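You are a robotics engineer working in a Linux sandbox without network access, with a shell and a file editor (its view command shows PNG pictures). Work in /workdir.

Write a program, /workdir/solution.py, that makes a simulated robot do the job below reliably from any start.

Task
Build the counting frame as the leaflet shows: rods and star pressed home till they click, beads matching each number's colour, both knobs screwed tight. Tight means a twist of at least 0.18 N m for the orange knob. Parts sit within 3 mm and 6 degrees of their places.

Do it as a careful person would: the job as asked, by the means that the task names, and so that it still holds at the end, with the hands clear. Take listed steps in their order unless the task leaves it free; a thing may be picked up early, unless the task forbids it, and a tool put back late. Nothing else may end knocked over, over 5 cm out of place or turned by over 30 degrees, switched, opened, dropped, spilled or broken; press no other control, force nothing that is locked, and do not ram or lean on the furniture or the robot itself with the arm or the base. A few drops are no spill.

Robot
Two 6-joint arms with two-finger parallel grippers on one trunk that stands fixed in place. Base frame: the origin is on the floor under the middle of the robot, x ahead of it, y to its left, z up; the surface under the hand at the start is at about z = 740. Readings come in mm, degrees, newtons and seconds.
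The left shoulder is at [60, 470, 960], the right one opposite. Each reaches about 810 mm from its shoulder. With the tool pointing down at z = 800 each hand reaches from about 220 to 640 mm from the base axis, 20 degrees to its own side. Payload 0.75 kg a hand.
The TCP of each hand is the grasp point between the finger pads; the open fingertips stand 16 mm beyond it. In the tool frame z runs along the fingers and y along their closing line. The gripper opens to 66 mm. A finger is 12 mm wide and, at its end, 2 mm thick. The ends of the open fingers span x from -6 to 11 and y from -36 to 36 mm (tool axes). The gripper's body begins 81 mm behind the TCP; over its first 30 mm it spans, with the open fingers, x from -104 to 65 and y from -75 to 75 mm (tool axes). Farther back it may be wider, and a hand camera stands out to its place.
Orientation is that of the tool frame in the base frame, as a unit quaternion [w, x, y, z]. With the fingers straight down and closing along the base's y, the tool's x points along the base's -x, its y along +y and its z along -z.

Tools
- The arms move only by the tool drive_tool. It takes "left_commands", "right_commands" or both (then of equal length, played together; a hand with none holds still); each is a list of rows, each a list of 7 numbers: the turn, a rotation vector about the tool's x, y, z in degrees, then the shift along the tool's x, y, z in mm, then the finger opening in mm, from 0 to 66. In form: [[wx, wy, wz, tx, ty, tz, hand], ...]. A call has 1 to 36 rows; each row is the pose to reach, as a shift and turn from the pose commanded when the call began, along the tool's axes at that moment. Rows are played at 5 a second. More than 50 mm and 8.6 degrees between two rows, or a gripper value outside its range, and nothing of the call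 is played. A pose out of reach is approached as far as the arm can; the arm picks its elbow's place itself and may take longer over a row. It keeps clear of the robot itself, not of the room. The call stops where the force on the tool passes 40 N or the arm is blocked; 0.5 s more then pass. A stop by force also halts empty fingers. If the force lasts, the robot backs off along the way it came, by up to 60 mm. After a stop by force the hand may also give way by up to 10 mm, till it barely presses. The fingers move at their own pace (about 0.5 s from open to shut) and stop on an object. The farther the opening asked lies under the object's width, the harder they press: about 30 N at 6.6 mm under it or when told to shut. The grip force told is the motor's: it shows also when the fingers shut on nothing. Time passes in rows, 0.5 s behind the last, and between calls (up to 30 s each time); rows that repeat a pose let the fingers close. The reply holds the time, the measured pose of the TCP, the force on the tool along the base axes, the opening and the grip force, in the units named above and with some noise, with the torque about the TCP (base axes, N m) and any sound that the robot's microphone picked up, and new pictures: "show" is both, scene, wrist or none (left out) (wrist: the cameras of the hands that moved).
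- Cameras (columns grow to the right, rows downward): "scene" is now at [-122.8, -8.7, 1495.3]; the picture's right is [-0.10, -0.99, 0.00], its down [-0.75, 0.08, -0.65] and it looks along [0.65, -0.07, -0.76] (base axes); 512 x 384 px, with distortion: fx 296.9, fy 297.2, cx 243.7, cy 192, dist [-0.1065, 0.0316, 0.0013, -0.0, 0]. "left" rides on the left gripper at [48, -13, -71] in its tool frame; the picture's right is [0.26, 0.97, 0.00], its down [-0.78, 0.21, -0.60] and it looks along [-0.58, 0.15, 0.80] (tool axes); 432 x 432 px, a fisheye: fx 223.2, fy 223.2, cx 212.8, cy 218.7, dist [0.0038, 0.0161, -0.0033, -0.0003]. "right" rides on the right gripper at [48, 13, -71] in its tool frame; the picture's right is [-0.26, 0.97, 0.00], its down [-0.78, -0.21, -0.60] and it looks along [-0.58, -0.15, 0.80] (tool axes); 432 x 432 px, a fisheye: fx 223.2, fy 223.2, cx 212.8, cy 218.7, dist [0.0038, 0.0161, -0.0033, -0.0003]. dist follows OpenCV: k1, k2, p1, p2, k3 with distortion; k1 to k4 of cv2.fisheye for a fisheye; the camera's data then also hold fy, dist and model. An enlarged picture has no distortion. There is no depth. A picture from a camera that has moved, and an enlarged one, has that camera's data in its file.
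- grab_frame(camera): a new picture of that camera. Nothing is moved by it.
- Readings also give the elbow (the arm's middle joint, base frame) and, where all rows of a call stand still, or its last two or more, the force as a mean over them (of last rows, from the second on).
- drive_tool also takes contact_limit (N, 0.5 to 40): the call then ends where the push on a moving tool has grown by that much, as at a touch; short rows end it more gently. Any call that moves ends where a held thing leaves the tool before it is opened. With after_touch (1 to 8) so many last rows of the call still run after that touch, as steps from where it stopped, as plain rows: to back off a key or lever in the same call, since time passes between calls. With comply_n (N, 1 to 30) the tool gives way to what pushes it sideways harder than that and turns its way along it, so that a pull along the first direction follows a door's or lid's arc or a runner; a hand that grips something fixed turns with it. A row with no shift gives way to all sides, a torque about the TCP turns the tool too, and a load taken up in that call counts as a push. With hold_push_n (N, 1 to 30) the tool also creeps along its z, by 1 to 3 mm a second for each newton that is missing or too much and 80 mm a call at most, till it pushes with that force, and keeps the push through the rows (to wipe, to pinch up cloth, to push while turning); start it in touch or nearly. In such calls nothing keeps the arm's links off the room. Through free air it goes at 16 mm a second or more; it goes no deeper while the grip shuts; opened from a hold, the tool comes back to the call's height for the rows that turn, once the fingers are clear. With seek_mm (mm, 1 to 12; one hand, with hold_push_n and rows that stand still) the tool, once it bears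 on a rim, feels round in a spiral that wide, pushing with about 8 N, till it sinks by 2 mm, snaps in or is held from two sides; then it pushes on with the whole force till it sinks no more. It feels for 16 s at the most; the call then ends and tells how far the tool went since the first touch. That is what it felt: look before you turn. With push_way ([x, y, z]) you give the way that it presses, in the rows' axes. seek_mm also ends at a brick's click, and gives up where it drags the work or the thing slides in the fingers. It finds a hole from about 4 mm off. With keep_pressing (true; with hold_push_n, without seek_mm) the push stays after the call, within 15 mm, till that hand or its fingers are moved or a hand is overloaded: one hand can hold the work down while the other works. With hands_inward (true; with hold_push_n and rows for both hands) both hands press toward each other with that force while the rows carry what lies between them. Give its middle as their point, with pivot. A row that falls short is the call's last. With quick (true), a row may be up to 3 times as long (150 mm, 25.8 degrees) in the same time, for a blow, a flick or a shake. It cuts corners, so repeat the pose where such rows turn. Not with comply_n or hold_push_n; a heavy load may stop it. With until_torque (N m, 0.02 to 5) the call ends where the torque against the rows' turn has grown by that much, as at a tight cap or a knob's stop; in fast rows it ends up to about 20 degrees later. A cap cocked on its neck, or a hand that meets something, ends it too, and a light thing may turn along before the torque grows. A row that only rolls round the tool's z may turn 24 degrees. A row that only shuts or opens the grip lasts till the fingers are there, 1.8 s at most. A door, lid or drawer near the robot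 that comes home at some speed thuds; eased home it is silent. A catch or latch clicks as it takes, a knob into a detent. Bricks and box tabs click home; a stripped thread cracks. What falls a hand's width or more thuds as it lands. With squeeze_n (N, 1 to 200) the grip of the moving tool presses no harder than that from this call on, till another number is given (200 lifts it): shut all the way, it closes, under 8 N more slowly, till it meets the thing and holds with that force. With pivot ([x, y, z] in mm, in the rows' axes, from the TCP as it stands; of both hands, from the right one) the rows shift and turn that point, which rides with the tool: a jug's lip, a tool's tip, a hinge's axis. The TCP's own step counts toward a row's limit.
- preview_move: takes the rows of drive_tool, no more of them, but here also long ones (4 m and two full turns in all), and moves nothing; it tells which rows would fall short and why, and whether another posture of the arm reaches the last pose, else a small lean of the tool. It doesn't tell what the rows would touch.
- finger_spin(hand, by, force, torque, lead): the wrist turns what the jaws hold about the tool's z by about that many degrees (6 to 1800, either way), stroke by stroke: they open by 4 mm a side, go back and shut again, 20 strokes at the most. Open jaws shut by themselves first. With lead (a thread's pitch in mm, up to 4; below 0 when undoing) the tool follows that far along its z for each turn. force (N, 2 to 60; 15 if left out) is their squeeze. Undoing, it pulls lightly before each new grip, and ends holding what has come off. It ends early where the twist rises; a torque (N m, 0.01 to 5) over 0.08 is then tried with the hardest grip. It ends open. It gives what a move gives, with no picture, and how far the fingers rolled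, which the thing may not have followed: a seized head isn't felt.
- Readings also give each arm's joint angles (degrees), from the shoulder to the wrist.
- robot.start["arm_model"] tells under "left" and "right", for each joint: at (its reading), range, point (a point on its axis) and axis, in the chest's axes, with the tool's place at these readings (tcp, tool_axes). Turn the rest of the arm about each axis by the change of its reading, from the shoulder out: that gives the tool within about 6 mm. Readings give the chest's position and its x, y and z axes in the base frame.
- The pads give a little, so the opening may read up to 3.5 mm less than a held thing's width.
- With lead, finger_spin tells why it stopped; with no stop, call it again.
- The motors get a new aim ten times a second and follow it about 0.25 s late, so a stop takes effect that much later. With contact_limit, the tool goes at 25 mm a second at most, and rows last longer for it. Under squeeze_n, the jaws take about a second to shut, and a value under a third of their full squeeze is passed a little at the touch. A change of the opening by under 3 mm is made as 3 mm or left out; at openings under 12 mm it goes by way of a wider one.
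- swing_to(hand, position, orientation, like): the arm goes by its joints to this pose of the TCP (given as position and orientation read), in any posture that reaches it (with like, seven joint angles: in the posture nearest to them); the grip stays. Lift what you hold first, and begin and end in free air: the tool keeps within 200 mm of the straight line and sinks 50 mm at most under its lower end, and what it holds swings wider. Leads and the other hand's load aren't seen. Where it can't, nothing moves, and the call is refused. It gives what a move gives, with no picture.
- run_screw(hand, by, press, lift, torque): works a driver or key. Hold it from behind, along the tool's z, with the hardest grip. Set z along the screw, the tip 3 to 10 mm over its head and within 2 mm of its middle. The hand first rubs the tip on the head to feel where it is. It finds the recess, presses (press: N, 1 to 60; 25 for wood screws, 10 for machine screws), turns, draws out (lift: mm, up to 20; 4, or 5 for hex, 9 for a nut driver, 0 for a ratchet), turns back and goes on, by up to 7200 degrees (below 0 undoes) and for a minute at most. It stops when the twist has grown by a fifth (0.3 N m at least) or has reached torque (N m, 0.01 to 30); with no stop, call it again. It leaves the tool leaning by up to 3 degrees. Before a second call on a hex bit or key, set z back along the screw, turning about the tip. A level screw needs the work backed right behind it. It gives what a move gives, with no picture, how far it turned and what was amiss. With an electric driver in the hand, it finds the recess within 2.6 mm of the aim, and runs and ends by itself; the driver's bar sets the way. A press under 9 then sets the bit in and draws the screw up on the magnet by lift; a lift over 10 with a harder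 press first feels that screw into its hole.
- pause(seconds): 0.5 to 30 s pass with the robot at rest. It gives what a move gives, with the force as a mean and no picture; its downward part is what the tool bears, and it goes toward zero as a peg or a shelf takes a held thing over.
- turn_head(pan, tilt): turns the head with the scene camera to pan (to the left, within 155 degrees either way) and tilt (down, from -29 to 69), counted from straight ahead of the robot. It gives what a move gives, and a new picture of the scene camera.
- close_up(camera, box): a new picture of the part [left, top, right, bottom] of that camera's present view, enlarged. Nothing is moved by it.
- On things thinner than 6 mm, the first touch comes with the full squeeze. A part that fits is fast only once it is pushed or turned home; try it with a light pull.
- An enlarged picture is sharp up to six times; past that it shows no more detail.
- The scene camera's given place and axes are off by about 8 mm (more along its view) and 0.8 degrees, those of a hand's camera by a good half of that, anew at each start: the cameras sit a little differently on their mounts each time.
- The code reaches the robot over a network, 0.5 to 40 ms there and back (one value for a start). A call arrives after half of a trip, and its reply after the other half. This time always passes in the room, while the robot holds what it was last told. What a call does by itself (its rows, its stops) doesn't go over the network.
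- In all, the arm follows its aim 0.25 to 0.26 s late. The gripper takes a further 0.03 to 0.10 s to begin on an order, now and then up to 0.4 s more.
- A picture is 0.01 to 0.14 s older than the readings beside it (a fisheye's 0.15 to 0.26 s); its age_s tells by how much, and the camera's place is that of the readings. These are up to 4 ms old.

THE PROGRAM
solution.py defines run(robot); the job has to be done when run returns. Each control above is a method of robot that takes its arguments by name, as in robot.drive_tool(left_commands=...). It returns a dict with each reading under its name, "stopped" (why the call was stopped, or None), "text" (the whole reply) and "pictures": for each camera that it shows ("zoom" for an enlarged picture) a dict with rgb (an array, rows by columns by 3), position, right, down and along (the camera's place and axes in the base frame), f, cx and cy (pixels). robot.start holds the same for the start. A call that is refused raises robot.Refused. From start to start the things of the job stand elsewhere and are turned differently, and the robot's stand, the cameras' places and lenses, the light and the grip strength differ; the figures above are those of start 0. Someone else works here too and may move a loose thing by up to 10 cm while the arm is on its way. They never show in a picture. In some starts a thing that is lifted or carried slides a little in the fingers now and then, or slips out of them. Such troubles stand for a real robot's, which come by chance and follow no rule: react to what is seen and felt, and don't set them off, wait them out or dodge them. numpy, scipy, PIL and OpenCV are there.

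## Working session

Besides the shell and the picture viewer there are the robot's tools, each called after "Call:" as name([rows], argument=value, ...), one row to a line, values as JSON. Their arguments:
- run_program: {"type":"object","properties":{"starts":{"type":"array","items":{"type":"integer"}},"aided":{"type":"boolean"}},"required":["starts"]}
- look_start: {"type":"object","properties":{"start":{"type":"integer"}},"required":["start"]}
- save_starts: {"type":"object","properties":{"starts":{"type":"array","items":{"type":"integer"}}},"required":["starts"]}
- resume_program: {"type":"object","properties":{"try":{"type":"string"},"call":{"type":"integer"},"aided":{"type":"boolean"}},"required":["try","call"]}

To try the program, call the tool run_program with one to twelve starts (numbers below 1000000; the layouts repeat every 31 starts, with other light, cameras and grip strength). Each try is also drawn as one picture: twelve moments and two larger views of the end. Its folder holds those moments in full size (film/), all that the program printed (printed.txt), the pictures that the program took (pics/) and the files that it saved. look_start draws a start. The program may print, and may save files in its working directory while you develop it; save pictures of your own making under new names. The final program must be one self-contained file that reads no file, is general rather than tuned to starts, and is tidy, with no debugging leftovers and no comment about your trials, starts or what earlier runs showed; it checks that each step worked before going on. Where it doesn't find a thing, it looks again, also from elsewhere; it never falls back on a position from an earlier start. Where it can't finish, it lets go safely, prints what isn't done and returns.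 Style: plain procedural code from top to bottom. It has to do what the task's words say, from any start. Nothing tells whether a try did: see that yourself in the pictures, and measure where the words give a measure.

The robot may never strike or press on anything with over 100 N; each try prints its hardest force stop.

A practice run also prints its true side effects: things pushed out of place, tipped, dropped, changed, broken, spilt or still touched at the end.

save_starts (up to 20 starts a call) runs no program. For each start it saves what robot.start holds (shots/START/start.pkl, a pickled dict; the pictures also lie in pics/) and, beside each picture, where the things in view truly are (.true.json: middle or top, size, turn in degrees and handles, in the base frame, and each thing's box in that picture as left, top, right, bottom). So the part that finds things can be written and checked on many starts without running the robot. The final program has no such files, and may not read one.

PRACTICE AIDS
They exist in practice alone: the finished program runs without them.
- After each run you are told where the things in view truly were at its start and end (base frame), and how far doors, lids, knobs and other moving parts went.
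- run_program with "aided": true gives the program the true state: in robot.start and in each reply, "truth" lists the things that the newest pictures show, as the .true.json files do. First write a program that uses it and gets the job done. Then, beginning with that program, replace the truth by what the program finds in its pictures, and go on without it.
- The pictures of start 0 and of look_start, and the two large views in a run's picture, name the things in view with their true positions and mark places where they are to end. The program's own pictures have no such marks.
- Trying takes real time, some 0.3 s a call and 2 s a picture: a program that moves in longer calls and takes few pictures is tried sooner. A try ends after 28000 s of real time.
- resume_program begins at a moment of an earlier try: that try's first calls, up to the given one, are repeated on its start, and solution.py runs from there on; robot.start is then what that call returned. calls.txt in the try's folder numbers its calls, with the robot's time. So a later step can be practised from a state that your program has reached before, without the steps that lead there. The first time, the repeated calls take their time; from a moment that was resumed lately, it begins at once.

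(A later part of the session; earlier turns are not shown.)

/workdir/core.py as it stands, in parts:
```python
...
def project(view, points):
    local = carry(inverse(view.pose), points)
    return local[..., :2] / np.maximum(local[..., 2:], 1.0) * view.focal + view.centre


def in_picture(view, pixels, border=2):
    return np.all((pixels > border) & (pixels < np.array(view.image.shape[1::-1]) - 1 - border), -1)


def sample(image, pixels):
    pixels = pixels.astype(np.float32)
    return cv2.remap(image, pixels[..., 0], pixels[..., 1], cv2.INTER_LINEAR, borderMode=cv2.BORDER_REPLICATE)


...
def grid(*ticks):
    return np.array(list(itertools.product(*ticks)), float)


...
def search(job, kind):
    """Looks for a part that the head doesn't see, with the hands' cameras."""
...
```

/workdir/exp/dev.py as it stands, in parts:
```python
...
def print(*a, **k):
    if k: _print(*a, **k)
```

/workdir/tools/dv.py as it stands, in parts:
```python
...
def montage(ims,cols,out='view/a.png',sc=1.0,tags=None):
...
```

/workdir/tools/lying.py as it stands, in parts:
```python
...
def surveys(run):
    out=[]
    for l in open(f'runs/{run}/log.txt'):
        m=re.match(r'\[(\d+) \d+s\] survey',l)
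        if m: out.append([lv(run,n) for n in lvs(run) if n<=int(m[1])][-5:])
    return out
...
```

```bash
cd /workdir && cat src/l_fasten.py src/m_job.py src/z_run.py exp/dev.py exp/full.py exp/drop.py exp/e16.py; cat tools/lying.py tools/sum.sh
```

```text
# ---------------------------------------------------------------- making fast and checking

TIGHT = 0.18


def go_over(job, arm, kind, seat, height, opening):
    """Hovers over the place at this height on a seat, as upright as may be. Gives the pose with
    the fingertips on that place, and the base's pose as measured."""
    make_way(job, arm)
    place, cloud, plans = carry(job.base @ seat, UP * height), obstacles(job), []
    for tilt in (0, 10, 20, 30, 40):
        mark, pose = best_pose(job, arm, [frame(place - axes @ FINGERTIP, axes) for axes in pinches(arm, place, tilt)], 4.0, cloud, 35)
        plans.append((mark - tilt / 10, pose))
    pose = max(plans, key=lambda plan: plan[0])[1]
    return pose, approach(job, arm, kind, seat, pose, opening)


def off_seat(seen, base, seat):
    """The step from its seat to where a part is seen, with the turn taken as the least that its symmetry allows."""
    return min((step_between(pose, seen.pose) for pose in spun(base @ seat, seen.kind)), key=lambda step: length(step[3:]))


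def press_on_top(job, kind, seat):
    """Presses a rod or the star home with the shut fingertips. Tells whether it clicked."""
    arm = nearest_arm(job, (job.base @ seat)[:3, 3])
    pose, base = go_over(job, arm, kind, seat, HEIGHTS[kind] / 2 + 1.5, 30.0)
    top = carry(pose, FINGERTIP)
    seen = look_at_part(job, arm, Record(kind=kind, pose=base @ shifted(seat, 1.5 * UP)))
    if seen is None:
        return False
    if kind == 'star' and (abs(off_seat(seen, base, seat)[5]) > 4 or length(off_seat(seen, base, seat)[:3]) > 6):
        job.loose.append(seen)
        return False
    aside, home = ((carry(place, UP * HEIGHTS[kind] / 2) - top) * [1, 1, 0] for place in (seen.pose, base @ seat))
    log('on top', arm.side, aside, home, np.degrees(np.arccos(min(-pose[2, 2], 1))))
    set_grip(arm, 2.0)
    correction = settle(arm, shifted(pose, aside + UP * 5), FINGERTIP, 1.0, rise=25.0)
    come_down(arm, shifted(pose, aside - UP * 5), FINGERTIP, correction, 14.0)
    arm.clicked = False
    press_home(arm, shifted(pose, home - 2 * UP), FINGERTIP, (10, 17, 23, 28, 33, 38))
    let_go(arm, 2.0, 30.0)
    if not arm.clicked:
        raise Mishap(f'the {kind} did not click')
    return True


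def twist_felt(arm, steps):
    """The mean twist against the last joint while that turns on by small steps."""
    twists = []
    for _ in range(steps):
        roll(arm, commanded(arm)[5] + 4.0)
        twists.append(-np.dot(arm.reply[arm.side + '_moment'], arm.tool[:3, 2]))
    log('twists', np.array(twists))
    return np.mean(twists[1:])


def grip_knob(job, arm, knob, angle):
    """Looks at the knob on its stud and grips it in line with the tool, with the last joint at this angle.
    Gives the knob as seen."""
    roll(arm, angle)
    seen = look_at_part(job, arm, knob)
    if seen is None:
        raise Mishap('the knob is not where it was')
    height, depth, _ = PINCH['knob']
    pose = frame(seen.pose[:3, 3] + UP * (height + depth), tool_axes(yaw_of(arm.tool) + 180))
    miss = carry(pose, UP * depth) - carry(arm.tool, UP * depth)
    if length(miss[:2]) > 1.2 or abs(miss[2]) > 2.5:
        settle(arm, pose, UP * depth, 0.9, rise=max(-miss[2], 8.0))
    set_grip(arm, SHUT)
    log('knob grip', arm.width, miss, carry(pose, UP * depth) - carry(arm.tool, UP * depth))
    if not 22 < arm.width < 31:
        let_go(arm, 40.0)
        raise Mishap('the fingers missed the knob')
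    return seen


def screw_tight(job, seat):
    """Turns the knob on its stud, stroke by stroke, till it is down and tight. Tells whether it was on its thread."""
    knob = Record(kind='knob', pose=job.base @ shifted(seat, 5 * UP))
    arm = nearest_arm(job, knob.pose[:3, 3])
    if length(arm.tool[:3, 3] - knob.pose[:3, 3]) > 30:
        base = go_over(job, arm, 'knob', seat, 17.0, 40.0)[1]
        knob = look_at_part(job, arm, Record(kind='knob', pose=base @ shifted(seat, 3 * UP)))
        if knob is None:
            return False
        step = off_seat(knob, base, seat)
        log('knob off', step)
        if length(step[:2]) > 3.5 or step[2] > 9.5:
            job.loose.append(knob)
            return False
    met, twists = False, []
    for _ in range(12):
        if met:
            roll(arm, -60.0)
            friction = twist_felt(arm, 4)
        knob = grip_knob(job, arm, knob, commanded(arm)[5] if met else -STROKE)
        height = knob.pose[2, 3] - (job.base @ seat)[2, 3]
        log('knob height', height, met)
        if met:
            twists.append(twist_felt(arm, 7) - friction)
            log('TWIST', twists[-1], friction)
            if height < 2.5 and (twists[-1] > TIGHT * 1.1 or np.sum(np.array(twists) > 0.1) == 3):
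                let_go(arm, 40.0)
                if max(twists) < TIGHT:
                    print(f'A knob turns no further with this grip, at a twist of about {max(twists):.2f} N m.')
                return True
        if height > 9.5 or len(twists) > 3:
            break
        met = roll(arm, STROKE, until_torque=0.1) or height < 0.3
        let_go(arm, 40.0, 0.0)
    let_go(arm, 40.0)
    raise Mishap('a knob does not screw down')


def bead_seated(job, arm, kind, seat):
    place = (job.base @ seat)[:3, 3]
    base = look_at_frame(job, arm, seat) if length(arm.tool[:2, 3] - place[:2]) < 60 else None
    if base is None:
        base = go_over(job, arm, kind, seat, STUD_TOP - seat[2, 3], 40.0)[1]
    seen = fitted([look(job, arm, place, 26)], kind, base @ seat, [1, 1, 0.7, 1, 1, 0.1], (2.5, 1.5, 1))
    log('seated', kind, seen.support, seen.count, step_between(base @ seat, seen.pose))
    return seen.support > 0.35


def rail_seated(job, arm, seat):
    """Whether the rail lies on the posts. One that hangs on the studs counts as loose again."""
    base = go_over(job, arm, 'rail', seat, 15.0, 40.0)[1]
    seen = look_at_part(job, arm, Record(kind='rail', pose=base @ seat)) or look_at_part(job, arm, Record(kind='rail', pose=base @ first_touch('rail', seat)))
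    if seen is None:
        return False
    step = off_seat(seen, base, seat)
    log('rail off', step)
    if length(step[:3]) + POSTS[1, 0] * np.radians(length(np.cross(step[3:], base[:3, 0]))) < 3.5:
        return True
    job.loose.append(seen)
    return False


def made_fast(job, arm, kind, seat):
    """Does what is left to do for a part on its seat. Tells whether it is there and finished."""
    if kind in ('rod', 'star'):
        return arm.clicked or press_on_top(job, kind, seat)
    if kind == 'knob':
        return screw_tight(job, seat)
    return rail_seated(job, arm, seat) if kind == 'rail' else bead_seated(job, arm, kind, seat)


# ---------------------------------------------------------------- the job

STEPS = [(f'rod {number + 1}', 'rod', frame(hole + UP * (ROD_TOP - 63))) for number, hole in enumerate(HOLES)]
STEPS += [(f'{colour} bead {layer + 1}', colour, frame(hole + UP * (9 + 18 * layer)))
          for number, (colour, hole) in enumerate(zip(COLOURS, HOLES)) for layer in range(number + 1)]
STEPS += [('the top rail', 'rail', frame(POSTS.mean(0) + UP * (RAIL_TOP - 6)))]
STEPS += [(f'knob {number + 1}', 'knob', frame(post + UP * (RAIL_TOP + 11))) for number, post in enumerate(POSTS)]
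STEPS += [('the star', 'star', frame(POSTS.mean(0) + UP * (RAIL_TOP + 6.5), yaw=90))]


def carrier(job):
    return next((arm for arm in (job.left, job.right) if arm.load), None)


def take_stock(job, kind):
    """Backs the hands off, and finds the base and the loose parts anew."""
    back_off(job)
    find_base(job)
    survey(job)
    if astray(job.placements[-1]) > 70 and not railed(job):
        bring_base(job)
    if not carrier(job) and not any(part.kind == kind for part in job.loose):
        search(job, kind)


def install(job, kind, seat):
    """Fetches a part, puts it on its seat and makes it fast. After a mishap it looks round and takes the work up again."""
    arm, shaken = None, False
    for _ in range(12):
        try:
            if shaken:
                take_stock(job, kind)
            if carrier(job) or (arm is None and any(part.kind == kind for part in job.loose)):
                arm = carrier(job) or fetch(job, kind, job.base @ first_touch(kind, seat))
                put_on(job, arm, seat)
            elif arm is None:
                arm = nearest_arm(job, (job.base @ seat)[:3, 3])
                arm.clicked = False
            loose = len(job.loose)
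            if made_fast(job, arm, kind, seat):
                return
            arm, shaken = None, len(job.loose) == loose
            log('NOT THERE', kind)
        except Mishap as mishap:
            print(f'At the {kind}: {mishap}.')
            log('MISHAP', mishap)
            shaken = True
    raise Stuck(f'the {kind} could not be put in place')


def build(job):
    learn_errors(job)
    survey(job)
    set_up_base(job)
    survey(job)
    assemble(job)


def assemble(job):
    for name, kind, seat in STEPS[len(job.built):]:
        checkpoint(job, name.replace(' ', '_'))
        install(job, kind, seat)
        job.built.append(Record(kind=kind, pose=seat))
        job.empty_holes = job.empty_holes[1:]


def clear_hands(job):
    """Sets down what a hand still holds, and takes both hands away."""
    for arm in (job.left, job.right):
        if holding(arm):
            places = resting_places(job, arm.load, arm, True)
            put_down(job, arm, min(places, key=lambda place: length(place[:2, 3] - arm.tool[:2, 3])))
        retire(job, arm)


def run(robot):
    job = new_job(robot)
    for action in (build, clear_hands):
        try:
            action(job)
        except (Stuck, Mishap, robot.Refused) as trouble:
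            print(f'Stopped: {trouble}.')
    missing = [name for name, _, _ in STEPS[len(job.built):]]
    print('Not done: ' + ', '.join(missing) + '.' if missing else 'The counting frame is built.')


import pickle, time, os, traceback
np.set_printoptions(precision=2, suppress=True, linewidth=200)
LOG = open('log.txt', 'w')
DEV = Record(calls=0, clock=0, views=0)
def log(*a): print(f'[{DEV.calls} {DEV.clock:.0f}s]', *[round(x, 2) if isinstance(x, float) else x for x in a], file=LOG, flush=True)
class Spy:
    def __init__(self, robot): self.robot, self.start, self.Refused = robot, robot.start, robot.Refused
    def __getattr__(self, name):
        def call(**kw):
            r = getattr(self.robot, name)(**kw); DEV.calls += 1; DEV.clock = r.get('clock', DEV.clock); DEV.last = r
            extra = [l for l in r['text'].split('\n') if l and not l.startswith(('left_', 'right_', 'chest', 'head', 'clock', 'left j', 'right j', 'picture'))]
            extra = [l.replace('(the readings are from after the stop); the commanded pose is now the measured one', '') for l in extra if not l.startswith('stops so far')]
            if extra and name != 'close_up': log('  *', name, ' | '.join(extra)[:400])
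            return r
        return call
def checkpoint(job, name):
    for p in job.loose + job.built + [a.load for a in (job.left, job.right) if a.load]: p.shape = None
    rb = job.robot; job.robot = job.left.robot = job.right.robot = None
    pickle.dump((job, DEV.calls), open(f'ck_{name}.pkl', 'wb')); job.robot = job.left.robot = job.right.robot = rb; log('CHECKPOINT', name)
def restore(robot, path):
    job, DEV.calls = pickle.load(open(path, 'rb')); job.robot = job.left.robot = job.right.robot = robot; job.left.adrift = job.right.adrift = True; job.left.clicked = job.right.clicked = job.left.still = job.right.still = False; return job
_look = look
def look(job, camera, points, margin=0.0):
    v = _look(job, camera, points, margin); DEV.views += 1; v.number = DEV.calls; v.pose0 = v.pose
    os.makedirs('v', exist_ok=True)
    pickle.dump(dict(png=cv2.imencode('.png', np.clip(v.image, 0, 255).astype(np.uint8))[1], side=camera.side, focal=v.focal, centre=v.centre, pose=v.pose, joints=v.joints,
                     tool=getattr(camera, 'tool', None), base=job.base), open(f'v/{DEV.calls}.pkl', 'wb'))
    return v
_fitted = fitted
def fitted(views, kind, pose, spread, *a, **k):
    p = _fitted(views, kind, pose, spread, *a, **k)
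    if len(views) == 1 and hasattr(views[0], 'number') and (views[0].camera.side != 'scene' or p.support > .6):
        with open('fits.pkl', 'ab') as f: pickle.dump((views[0].number, kind, pose, views[0].pose0 @ inverse(views[0].pose) @ p.pose, p.support), f)
    return p
def _frame(view, base):
    with open('frames.pkl', 'ab') as f:
        pickle.dump((view.number, base.pose, base.shape(carry(inverse(base.pose), view.pose[:3, 3]))), f)
DEV.frame = _frame
def final_pictures(job):
    look(job, job.scene, carry(job.base, grid([-150, 150], [-65, 65], [0, 135])))
def final_check(job):
    name, kind, seat = STEPS[-1]
    arm = nearest_arm(job, job.base[:3, 3])
    base = go_over(job, arm, kind, seat, 8.0, 40.0)[1]
    seen = look_at_part(job, arm, Record(kind=kind, pose=base @ seat))
    log('FINAL star off', None if seen is None else off_seat(seen, base, seat))
    retire(job, arm)
_print = print
def print(*a, **k):
    if k: _print(*a, **k)
def run(robot):
    robot = Spy(robot); job = new_job(robot)
    try: build(job); log('ALL DONE'); final_check(job)
    except Exception: log('FAILED', traceback.format_exc())
    try: clear_hands(job); final_pictures(job)
    except Exception: log('FAILED', traceback.format_exc())


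# fault injection: opens the fingers somewhere along a loaded travel
DROP = Record(armed=False, rng=None, plan={}, count={})
_follow, _travel = follow, travel
def travel(job, arm, goal, opening=None):
    if DROP.rng is None: DROP.rng = np.random.default_rng(int(abs(job.robot.start['left_position'][0] * 1000)))
    if arm.load and length(goal[:2, 3] - arm.tool[:2, 3]) > 120:
        k = arm.load.kind; DROP.count[k] = DROP.count.get(k, 0) + 1
        DROP.armed = DROP.count[k] in DROP.plan.get(k, ())
    _travel(job, arm, goal, opening); DROP.armed = False
def follow(arm, path, opening=None):
    if DROP.armed and len(path) > 4:
        DROP.armed = False
        cut = int(np.clip(DROP.rng.uniform(0.1, 1.05) * len(path), 1, len(path) - 1)); last = arm.joints; cs = []
        for joints in path:
            hang, friction = droop(arm, joints); cs.append(joints - hang + friction * np.clip((joints - last) / 0.1, -1, 1)); last = joints
        play(arm, cs[:cut]); log('INJECTED DROP', arm.load.kind, (arm.tool @ arm.load.grip)[:3, 3])
        play(arm, [cs[cut - 1]] * 3, arm.width + 12); play(arm, [cs[cut - 1]] * 3, SHUT)
        raise Mishap('the held thing left the tool')
    _follow(arm, path, opening)
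def run(robot):
    robot = Spy(robot); job = new_job(robot)
    DROP.plan = {k: range(99) for k in HEIGHTS}
    learn_errors(job); survey(job); set_up_base(job); survey(job); checkpoint(job, 'before')
    for i in (0, 1, 2, 3, 4, 5, 7, 8, 10, 11, 15, 17, 14):
        name, kind, seat = STEPS[i]
        try:
            arm = fetch(job, kind, job.base @ first_touch(kind, seat)); hover(job, arm, seat)
        except (Mishap, Stuck) as m:
            log('MISHAP', m); back_off(job)
        if i in (3, 11, 14):
            find_base(job); keep = job.loose; survey(job); checkpoint(job, f'after{i}'); job.loose = keep
    for view in hand_views(job, [(x, side * y) for side in (1, -1) for x, y in ((230, 110), (420, 60), (280, 330))]): pass
    retire(job, job.left); retire(job, job.right)
import sys; sys.path.insert(0,'/workdir/tools')
from dv import *
import re,time,core
def surveys(run):
    out=[]
    for l in open(f'runs/{run}/log.txt'):
        m=re.match(r'\[(\d+) \d+s\] survey',l)
        if m: out.append([lv(run,n) for n in lvs(run) if n<=int(m[1])][-5:])
    return out
def lying_guesses(view, height):
    tint, woody = rod_tint(view)
    layers = np.dstack([view.image, tint.astype(np.float32)])
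    middle = on_level(view, np.array(view.image.shape[1::-1]) / 2, height)[0]
    ticks, found = np.arange(-300, 300, 1.5), []
    flat = grid(ticks, ticks).reshape(len(ticks), len(ticks), 2)
    for heading in range(0, 180, 3):
        places = middle + flat @ [level(heading), level(heading + 90)]
        pixels = project(view, places)
        chart = sample(layers, pixels)
        along, across = (length(np.gradient(chart[..., :3], axis=axis)) for axis in (0, 1))
        edge = cv2.dilate(np.clip(across - along, 0, 12), np.ones((1, 2)))
        likeness = (np.minimum(np.roll(edge, 3, 1), np.roll(edge, -3, 1)) / 2 * sample(woody.astype(np.float32), pixels) + chart[..., 3]) * in_picture(view, pixels)
        third = cv2.blur(likeness.astype(np.float32), (1, 27))
        thirds = [np.roll(third, shift, 0) for shift in (-28, 0, 28, -58, 58)]
        score = (np.mean(thirds[:3], 0) + np.min(thirds[:3], 0)) / 2 - 0.2 * np.maximum(*thirds[3:])
        for row, column in np.argwhere((score == cv2.dilate(score, np.ones((41, 9)))) & (score > 2)):
            found.append((score[row, column], lying(places[row, column], heading)))
    kept = []
    for score, pose in sorted(found, key=lambda f: -f[0]):
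        if all(distance_to_segments(pose[:3, 3], carry(o, [UP * 70]), carry(o, [-UP * 70])) > 10 for _, o in kept): kept.append((score, pose))
    return kept[:8]
if __name__=='__main__':
    ims=[]
    for s in (2,3,4,7,10):
        V=surveys(f'038_start{s}')[2]; t=time.time()
        xs,ys=np.arange(780,170,-1.6),np.arange(320,-620,-1.6)
        P=grid(xs,ys,[744]).reshape(len(xs),len(ys),3); im=np.zeros(P.shape,np.float32); C=[]
        for v in V[::-1]:
            uv=project(v,P); m=in_picture(v,uv); im[m]=sample(v.image,uv)[m]
            for sc,pose in lying_guesses(v,745):
                if sc>2.5: C.append((sc,fitted([v],'rod',pose,[5,5,2,3,3,3],(2.5,1.5))))
        im=np.clip(im,0,255).astype(np.uint8); done=[]
        for sc,p in sorted(C,key=lambda c:-c[0]):
            if any(length(p.pose[:3,3]-q)<25 for q in done): continue
            done.append(p.pose[:3,3]); a,b=[(int((320-q[1])/1.6),int((780-q[0])/1.6)) for q in carry(p.pose,[UP*63,-UP*63])]
            for q in (a,b): cv2.circle(im,q,3,(255,0,255),-1)
            cv2.putText(im,f'{sc:.1f}/{p.support:.2f}',((a[0]+b[0])//2,(a[1]+b[1])//2),0,.42,(0,0,255),1)
        ims.append(im); print(time.time()-t)
    montage(ims,2)
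#!/bin/bash
for d in /workdir/runs/$1_*; do echo "== $(basename $d) $(grep -m1 -oE '^\[[0-9 s]+\] grip [0-9. ]+$' $d/log.txt)"; grep -E "MISHAP|FAILED|ALL DONE|TWIST|NOT THERE|Stuck|Error|FINAL|  \* " $d/log.txt | grep -vE "heard: snap$|torque grew|stops so far: [0-9]+, the hardest at [0-9]+ N$" | cut -c1-${2:-170} | head -${3:-14}; done
```

```bash
cd /workdir && grep -m2 -E "survey" runs/037_start1/log.txt | cut -c1-700; grep -E "state" runs/037_start1/log.txt | cut -c1-110; for s in 1 2 4 5 6 9 10 11; do echo "== $s pulls $(grep -c state runs/037_start$s/log.txt)"; grep -E "\] load" runs/037_start$s/log.txt | python3 -c "
import sys,re
for l in sys.stdin:
    m=re.search(r'load (\w+) support ([\d.]+) (\d+) (\d+) step \[(.*?)\]',l); v=[float(x) for x in m[5].split()]
    if max(map(abs,v[:3]))>3 or max(map(abs,v[3:]))>4: print(l[:14],m[1],m[2],m[4],v)
"; done
```

```text
[50 49s] survey [('rod', 586, -383, 812, 1.0, 0.95), ('rod', 637, -383, 812, 1.0, 0.94), ('rod', 486, -382, 812, 1.0, 0.92), ('rod', 536, -382, 812, 1.0, 0.85), ('rail', 361, -94, 754, 1.0, 1.0), ('knob', 575, -315, 756, 1.0, 1.0), ('knob', 472, -307, 756, 1.0, 0.98), ('star', 633, -309, 751, 1.0, 1.0), ('purple', 571, 341, 752, 1.0, 1.0), ('blue', 445, 419, 752, 1.0, 0.94), ('blue', 639, 367, 753, 1.0, 0.92), ('red', 508, 380, 752, 1.0, 0.99), ('red', 514, 445, 752, 1.0, 0.96), ('red', 634, 302, 752, 1.0, 0.95), ('green', 645, 433, 752, 1.0, 1.0), ('green', 502, 314, 752, 1.0, 0.99), ('green', 439, 353, 752, 1.0, 0.93), ('green', 586, 414, 753, 1.0, 0.91)]
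[298 478s] survey [('rod', 587, -382, 812, 1.0, 0.94), ('rod', 637, -383, 812, 1.0, 0.93), ('rod', 487, -381, 812, 1.0, 0.92), ('rod', 537, -382, 812, 1.0, 0.85), ('rail', 292, -104, 752, 1.0, 1.0), ('knob', 576, -315, 756, 1.0, 1.0), ('knob', 472, -307, 756, 1.0, 1.0), ('star', 634, -309, 750, 1.0, 1.0), ('purple', 570, 341, 752, 1.0, 1.0), ('blue', 637, 367, 753, 1.0, 0.94), ('blue', 444, 419, 751, 1.0, 0.93), ('red', 507, 380, 752, 1.0, 1.0), ('red', 633, 302, 752, 1.0, 0.97), ('red', 512, 445, 752, 1.0, 0.94), ('green', 501, 314, 752, 1.0, 1.0), ('green', 644, 433, 752, 1.0, 0.98), ('green', 438, 353, 752, 1.0, 0.91), ('green', 585, 414, 752, 1.0, 0.91)]
[50 49s] state [ 567.79   25.5  -102.03] pull [  0. 195.  80.] expect [528.64  -2.86 -83.89]
[63 76s] state [525.26   5.33 -88.4 ] pull [  0. 165. 130.] expect [462.78  48.04 -58.45]
[76 100s] state [458.05  44.27 -61.07] pull [  0. 210.  20.] expect [450.74  38.53 -56.01]
[89 122s] state [450.49  41.15 -57.76] pull [  1. 210. 130.] expect [400.76   4.64 -90.26]
[102 147s] state [392.74   2.96 -86.54] pull [ 0. 45. 20.] expect [400.1   17.87 -89.71]
[115 168s] state [396.92  14.77 -89.21] pull [  1.   0. 130.] expect [469.11 -11.04 -59.46]
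[128 193s] state [466.09 -12.64 -61.42] pull [  1. 180. 130.] expect [395.82  11.31 -91.67]
[141 218s] state [388.23   8.25 -85.36] pull [  1. 225.  20.] expect [383.    -4.17 -89.58]
[155 242s] state [382.89  -3.96 -89.93] pull [ 1. 60. 20.] expect [385.94  12.13 -86.66]
[169 266s] state [390.83   6.75 -87.75] pull [  1.  15. 130.] expect [455.69   9.97 -55.79]
[184 295s] state [456.92  18.56 -59.25] pull [  1. 195. 130.] expect [394.56  11.72 -91.58]
[200 326s] state [408.66  16.5  -78.9 ] pull [  1. 195.  45.] expect [389.07  10.7  -90.34]
[213 350s] state [388.29   7.04 -88.59] pull [  1.  15. 130.] expect [452.56  11.02 -56.54]
[227 378s] state [452.23  19.8  -59.98] pull [  1. 180. 130.] expect [380.57  45.13 -89.87]
[242 406s] state [373.73  41.03 -85.36] pull [  1. 225.  20.] expect [368.5   28.6  -89.57]
[258 436s] state [369.86  33.86 -87.97] pull [  1. 270.  45.] expect [373.86 -10.47 -89.85]
== 1 pulls 16
[388 645s] loa rod 1.0 21 [8.76, 0.09, -1.12, 0.23, 10.37, -0.03]
[916 1543s] lo star 0.81 1 [-0.13, 0.62, -0.45, 1.84, -0.23, 6.66]
== 2 pulls 6
== 4 pulls 3
== 5 pulls 6
[166 236s] loa rod 0.96 21 [-3.32, 0.11, 0.67, 0.33, -3.83, -0.04]
[761 1226s] lo star 0.91 1 [-2.46, -0.01, -0.54, 0.77, -1.19, 4.74]
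== 6 pulls 5
[283 437s] loa blue 0.73 1 [-0.16, -0.08, -0.6, 0.2, -4.01, -0.03]
[786 1259s] lo star 0.89 1 [1.53, -0.2, -2.01, -0.3, -0.27, -6.21]
== 9 pulls 3
[226 336s] loa rod 0.96 21 [2.81, -0.2, 5.84, -0.44, 2.54, 0.0]
[259 388s] loa rod 0.93 21 [-1.79, 0.19, -5.55, 0.31, -1.58, -0.06]
[720 1142s] lo star 0.83 1 [-0.74, -0.44, -0.57, -0.16, 0.0, -4.76]
== 10 pulls 6
[223 351s] loa rod 1.0 21 [12.89, -0.01, -1.56, 0.42, 15.22, -0.06]
== 11 pulls 5
[214 306s] loa rod 0.93 21 [-4.12, 0.33, -0.12, 0.44, -4.39, 0.01]
[236 346s] loa rod 0.98 21 [-4.95, 0.18, -0.04, 0.57, -5.18, 0.01]
```

```bash
cd /workdir && cat tools/ed.py; sed -n 1,60p tools/dv.py; ls shots | tr '\n' ' '; ls runs | tail -22 | tr '\n' ' '
```

```text
def edit(name, *pairs):
    s=open(f'/workdir/src/{name}.py').read()
    for a,b in pairs:
        assert s.count(a)==1,(name,a,s.count(a))
        s=s.replace(a,b)
    open(f'/workdir/src/{name}.py','w').write(s)
def between(name,a,b,new):
    s=open(f'/workdir/src/{name}.py').read(); i=s.index(a); j=s.index(b,i) if b else len(s)
    open(f'/workdir/src/{name}.py','w').write(s[:i]+new+s[j:])
import sys; sys.path.insert(0,'/workdir')
import pickle, cv2, numpy as np
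from core import *
np.set_printoptions(precision=2,suppress=True,linewidth=200)
def montage(ims,cols,out='view/a.png',sc=1.0,tags=None):
    H=max(i.shape[0] for i in ims); W=max(i.shape[1] for i in ims); t=[]
    for k,i in enumerate(ims):
        c=np.zeros((H,W,3),np.uint8); c[:i.shape[0],:i.shape[1]]=np.clip(i,0,255)
        if sc!=1: c=cv2.resize(c,None,fx=sc,fy=sc,interpolation=cv2.INTER_CUBIC if sc>1 else cv2.INTER_AREA)
        if tags: cv2.putText(c,str(tags[k]),(3,12),0,0.45,(0,0,0),3); cv2.putText(c,str(tags[k]),(3,12),0,0.45,(255,255,0),1)
        t.append(c)
    while len(t)%cols: t.append(np.zeros_like(t[0]))
    cv2.imwrite(out,np.vstack([np.hstack(t[i:i+cols]) for i in range(0,len(t),cols)])[:,:,::-1])
S14=(3,7,8,10,12,14,16,17)
def d14(s): return pickle.load(open(f'runs/014_start{s}/d.pkl','rb'))
def overlay(view,parts,sc=1):
    im=np.clip(view.image,0,255).astype(np.uint8)
    if sc!=1: im=cv2.resize(im,None,fx=sc,fy=sc,interpolation=cv2.INTER_CUBIC)
    for part in parts:
        if part is None: continue
        for P,T,k in part.shape(carry(inverse(part.pose),view.pose[:3,3])):
            if not len(P): continue
            P=carry(part.pose,P); n,d,f,sh,px=find_edges(view,P,T@part.pose[:3,:3].T,k,1.0)
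            for uv,g in zip((project(view,P)+.5)*sc-.5,f&(abs(d)<2.5*np.hypot(.12,.4*px))):
                if abs(uv).max()<3000: cv2.circle(im,tuple(np.round(uv*16).astype(int)),12,(0,255,255) if g else (255,0,255),-1,cv2.LINE_AA,4)
    return im
def job14(s):
    D=d14(s); job=Record(table=740.,empty_holes=[0,1,2,3],scene=Record(side='scene',balance=None,error=np.zeros(6),given=picture_pose(D['scene']),lens=D['scene']))
    for h in('left','right'): setattr(job,h,Record(side=h,balance=None,error=np.zeros(21),**D[h]))
    V=D['views']; V=[V[1],V[0]]+V[2:]
    views=[new_view(getattr(job,v['tag'] if v['tag'] in('left','right') else 'scene'),v['raw'],v['focal'],v['centre'],v['pose'],v['joints']) for v in V]
    T=D['truth'][0]+(D['truth'][1] or [])
    return job,views,T
def labels(view):
    im=np.clip(view.image*0.4,0,255).astype(np.uint8)
    for k,c in dict(purple=(200,0,255),blue=(0,80,255),red=(255,0,0),green=(0,255,0),orange=(255,140,0),yellow=(255,255,0)).items(): im[painted(view.image,k)]=c
    return im
def lv(run,n):
    d=pickle.load(open(f'runs/{run}/v/{n}.pkl','rb')); d['image']=cv2.imdecode(d.pop('png'),1).astype(np.float32); return Record(number=n,**d)
def lvs(run):
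    import os
    return sorted(int(f[:-4]) for f in os.listdir(f'runs/{run}/v'))
def ck(run,name): return pickle.load(open(f'runs/{run}/ck_{name}.pkl','rb'))[0]
def fits(run,name='fits'):
    out=[]
    try:
        with open(f'runs/{run}/{name}.pkl','rb') as f:
            while True: out.append(pickle.load(f))
    except (EOFError,FileNotFoundError): pass
    return out
def show(run,ns,cols=4,sc=.8):
    F=fits(run); ims=[]
    for n in ns:
        v=lv(run,n); G=sorted([f for f in F if f[0]==n],key=lambda f:-f[4]); G=list({g[1]:g for g in G[::-1]}.values()) if v.side!='scene' else G; ims.append(overlay(v,[new_part(shape_of(k),P,[1]*6) for m,k,_,P,s in G]+[new_part(lambda e,S=S:S,P,[1]*6) for m,P,S in fits(run,'frames') if m==n]))
    montage(ims,cols,sc=sc,tags=ns)
if __name__=='__main__':
    import sys; run=sys.argv[1]; a=sys.argv[2:]
    ns=[int(x) for x in a] if a and a[0].isdigit() else [n for n in lvs(run) if lv(run,n).side!='scene' and n>50][-int(a[0][1:]) if a else -12:]
    show(run,ns,min(4 if len(ns)<13 else 6,len(ns)),1.0 if len(ns)<4 else .7 if len(ns)<13 else .5); print(ns)
0 1 10 11 12 13 14 15 16 17 18 19 2 3 31 32 33 34 4 5 6 7 8 9 034_start14 034_start16 034_start3 034_start8 035_start14 035_start16 035_start3 035_start8 036_start3 037_start1 037_start10 037_start11 037_start2 037_start4 037_start5 037_start6 037_start9 038_start10 038_start2 038_start3 038_start4 038_start7 
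```

```bash
cd /workdir && python3 - <<'E'
import json,glob
for s in range(20):
    f=glob.glob(f'shots/{s}/**/*scene*.true.json',recursive=True)
    T=json.load(open(f[0]))
    T=T if isinstance(T,list) else T.get('things',T)
    out=[]
    for t in T:
        n=t.get('name','')
        if 'rail' in n or 'base' in n or 'frame' in n: out.append((n,{k:v for k,v in t.items() if k in('middle','top','turn','turn_deg')}))
    print(s,out)
E
```

```text
0 [('counting frame base', {}), ('top rail', {})]
1 [('counting frame base', {}), ('top rail', {})]
2 [('counting frame base', {}), ('top rail', {})]
3 [('counting frame base', {}), ('top rail', {})]
4 [('counting frame base', {}), ('top rail', {})]
5 [('counting frame base', {}), ('top rail', {})]
6 [('counting frame base', {}), ('top rail', {})]
7 [('counting frame base', {}), ('top rail', {})]
8 [('counting frame base', {}), ('top rail', {})]
9 [('counting frame base', {}), ('top rail', {})]
10 [('counting frame base', {}), ('top rail', {})]
11 [('counting frame base', {}), ('top rail', {})]
12 [('counting frame base', {}), ('top rail', {})]
13 [('counting frame base', {}), ('top rail', {})]
14 [('counting frame base', {}), ('top rail', {})]
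15 [('counting frame base', {}), ('top rail', {})]
16 [('counting frame base', {}), ('top rail', {})]
17 [('counting frame base', {}), ('top rail', {})]
18 [('counting frame base', {}), ('top rail', {})]
19 [('counting frame base', {}), ('top rail', {})]
```

```bash
cd /workdir && python3 - <<'E'
import json,glob
for s in list(range(20))+[31,32,33,34]:
    f=glob.glob(f'shots/{s}/**/*scene*.true.json',recursive=True)
    T=json.load(open(f[0]))
    T=T if isinstance(T,list) else T.get('things',T)
    out=[]
    for t in T:
        n=t.get('name','')
        if 'rail' in n or 'base' in n: out.append([v for k,v in t.items() if k not in('name','box','size_mm') and 'size' not in k and 'box' not in k])
    print(s,str(out)[:150])
E
```

```text
0 [[[506.0, 61.0, 813.0], -25.0, 0, [740.0, 887.0]], [[524.0, -163.0, 761.0], -17.0, 12, [740.0, 782.0]]]
1 [[[565.0, 29.0, 813.0], -102.0, 0, [740.0, 887.0]], [[365.0, -94.0, 750.0], -81.0, 0, [740.0, 761.0]]]
2 [[[495.0, 56.0, 813.0], -30.0, 0, [740.0, 887.0]], [[548.0, -223.0, 763.0], 2.0, 0, [753.0, 774.0]]]
3 [[[517.0, -68.0, 813.0], 145.0, 0, [740.0, 887.0]], [[560.0, -330.0, 763.0], 0.0, 0, [753.0, 774.0]]]
4 [[[497.0, 54.0, 813.0], -24.0, 0, [740.0, 887.0]], [[560.0, -230.0, 763.0], 0.0, 0, [753.0, 774.0]]]
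5 [[[523.0, 56.0, 813.0], -171.0, 0, [740.0, 887.0]], [[499.0, -130.0, 750.0], 7.0, 0, [740.0, 761.0]]]
6 [[[545.0, 72.0, 813.0], -97.0, 0, [740.0, 887.0]], [[543.0, -192.0, 765.0], 165.0, 2, [753.0, 778.0]]]
7 [[[554.0, -99.0, 813.0], -83.0, 0, [740.0, 887.0]], [[561.0, -339.0, 763.0], -3.0, 0, [753.0, 774.0]]]
8 [[[553.0, 83.0, 813.0], -65.0, 0, [740.0, 887.0]], [[559.0, -411.0, 752.0], 179.0, 9, [740.0, 765.0]]]
9 [[[506.0, 12.0, 813.0], -48.0, 0, [740.0, 887.0]], [[560.0, -230.0, 763.0], 0.0, 0, [753.0, 774.0]]]
10 [[[527.0, -12.0, 813.0], -89.0, 0, [740.0, 887.0]], [[560.0, -280.0, 763.0], 0.0, 0, [753.0, 774.0]]]
11 [[[585.0, 20.0, 813.0], 91.0, 0, [740.0, 887.0]], [[533.0, -225.0, 765.0], 168.0, 1, [753.0, 776.0]]]
12 [[[508.0, -14.0, 813.0], -162.0, 0, [740.0, 887.0]], [[560.0, -330.0, 763.0], 0.0, 0, [753.0, 774.0]]]
13 [[[545.0, -2.0, 813.0], -171.0, 0, [740.0, 887.0]], [[589.0, -213.0, 761.0], -21.0, 9, [740.0, 782.0]]]
14 [[[536.0, 103.0, 813.0], -126.0, 0, [740.0, 887.0]], [[503.0, -116.0, 764.0], -117.0, 6, [740.0, 788.0]]]
15 [[[502.0, 24.0, 813.0], 18.0, 0, [740.0, 887.0]], [[494.0, -151.0, 750.0], 178.0, 0, [740.0, 761.0]]]
16 [[[527.0, -33.0, 813.0], 50.0, 0, [740.0, 887.0]], [[533.0, -212.0, 757.0], -179.0, 35, [740.0, 773.0]]]
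17 [[[503.0, 41.0, 813.0], -84.0, 0, [740.0, 887.0]], [[511.0, -451.0, 761.0], -13.0, 9, [743.0, 778.0]]]
18 [[[513.0, 54.0, 813.0], -132.0, 0, [740.0, 887.0]], [[535.0, -205.0, 765.0], -1.0, 0, [753.0, 776.0]]]
19 [[[495.0, 37.0, 813.0], -66.0, 0, [740.0, 887.0]], [[555.0, -236.0, 763.0], -2.0, 0, [753.0, 774.0]]]
31 [[[506.0, 61.0, 813.0], -25.0, 0, [740.0, 887.0]], [[524.0, -164.0, 761.0], -17.0, 12, [740.0, 782.0]]]
32 [[[565.0, 29.0, 813.0], -102.0, 0, [740.0, 887.0]], [[365.0, -94.0, 750.0], -81.0, 0, [740.0, 761.0]]]
33 [[[495.0, 56.0, 813.0], -30.0, 0, [740.0, 887.0]], [[548.0, -223.0, 763.0], 2.0, 0, [753.0, 774.0]]]
34 [[[517.0, -68.0, 813.0], 145.0, 0, [740.0, 887.0]], [[560.0, -330.0, 763.0], 0.0, 0, [753.0, 774.0]]]
```

```bash
cd /workdir && python3 - <<'E'
import sys; sys.path.insert(0,'tools')
from lying import *
ims=[]
for run,k in (('037_start1',0),('037_start9',0),('038_start2',-1),('038_start4',-1)):
    V=surveys(run)[k]
    xs,ys=np.arange(780,150,-1.8),np.arange(640,-640,-1.8)
    P=grid(xs,ys,[744]).reshape(len(xs),len(ys),3); im=np.zeros(P.shape,np.float32)
    for v in V[::-1]:
        uv=project(v,P); m=in_picture(v,uv); im[m]=sample(v.image,uv)[m]
    im=np.clip(im,0,255).astype(np.uint8)
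    for y in range(-600,601,200): cv2.putText(im,str(y),(int((640-y)/1.8)-10,345),0,.4,(0,255,255),1)
    for x in range(200,800,100): cv2.putText(im,str(x),(0,int((780-x)/1.8)+4),0,.4,(0,255,255),1)
    ims.append(im)
montage(ims,2)
E
```

```text
(no output)
```

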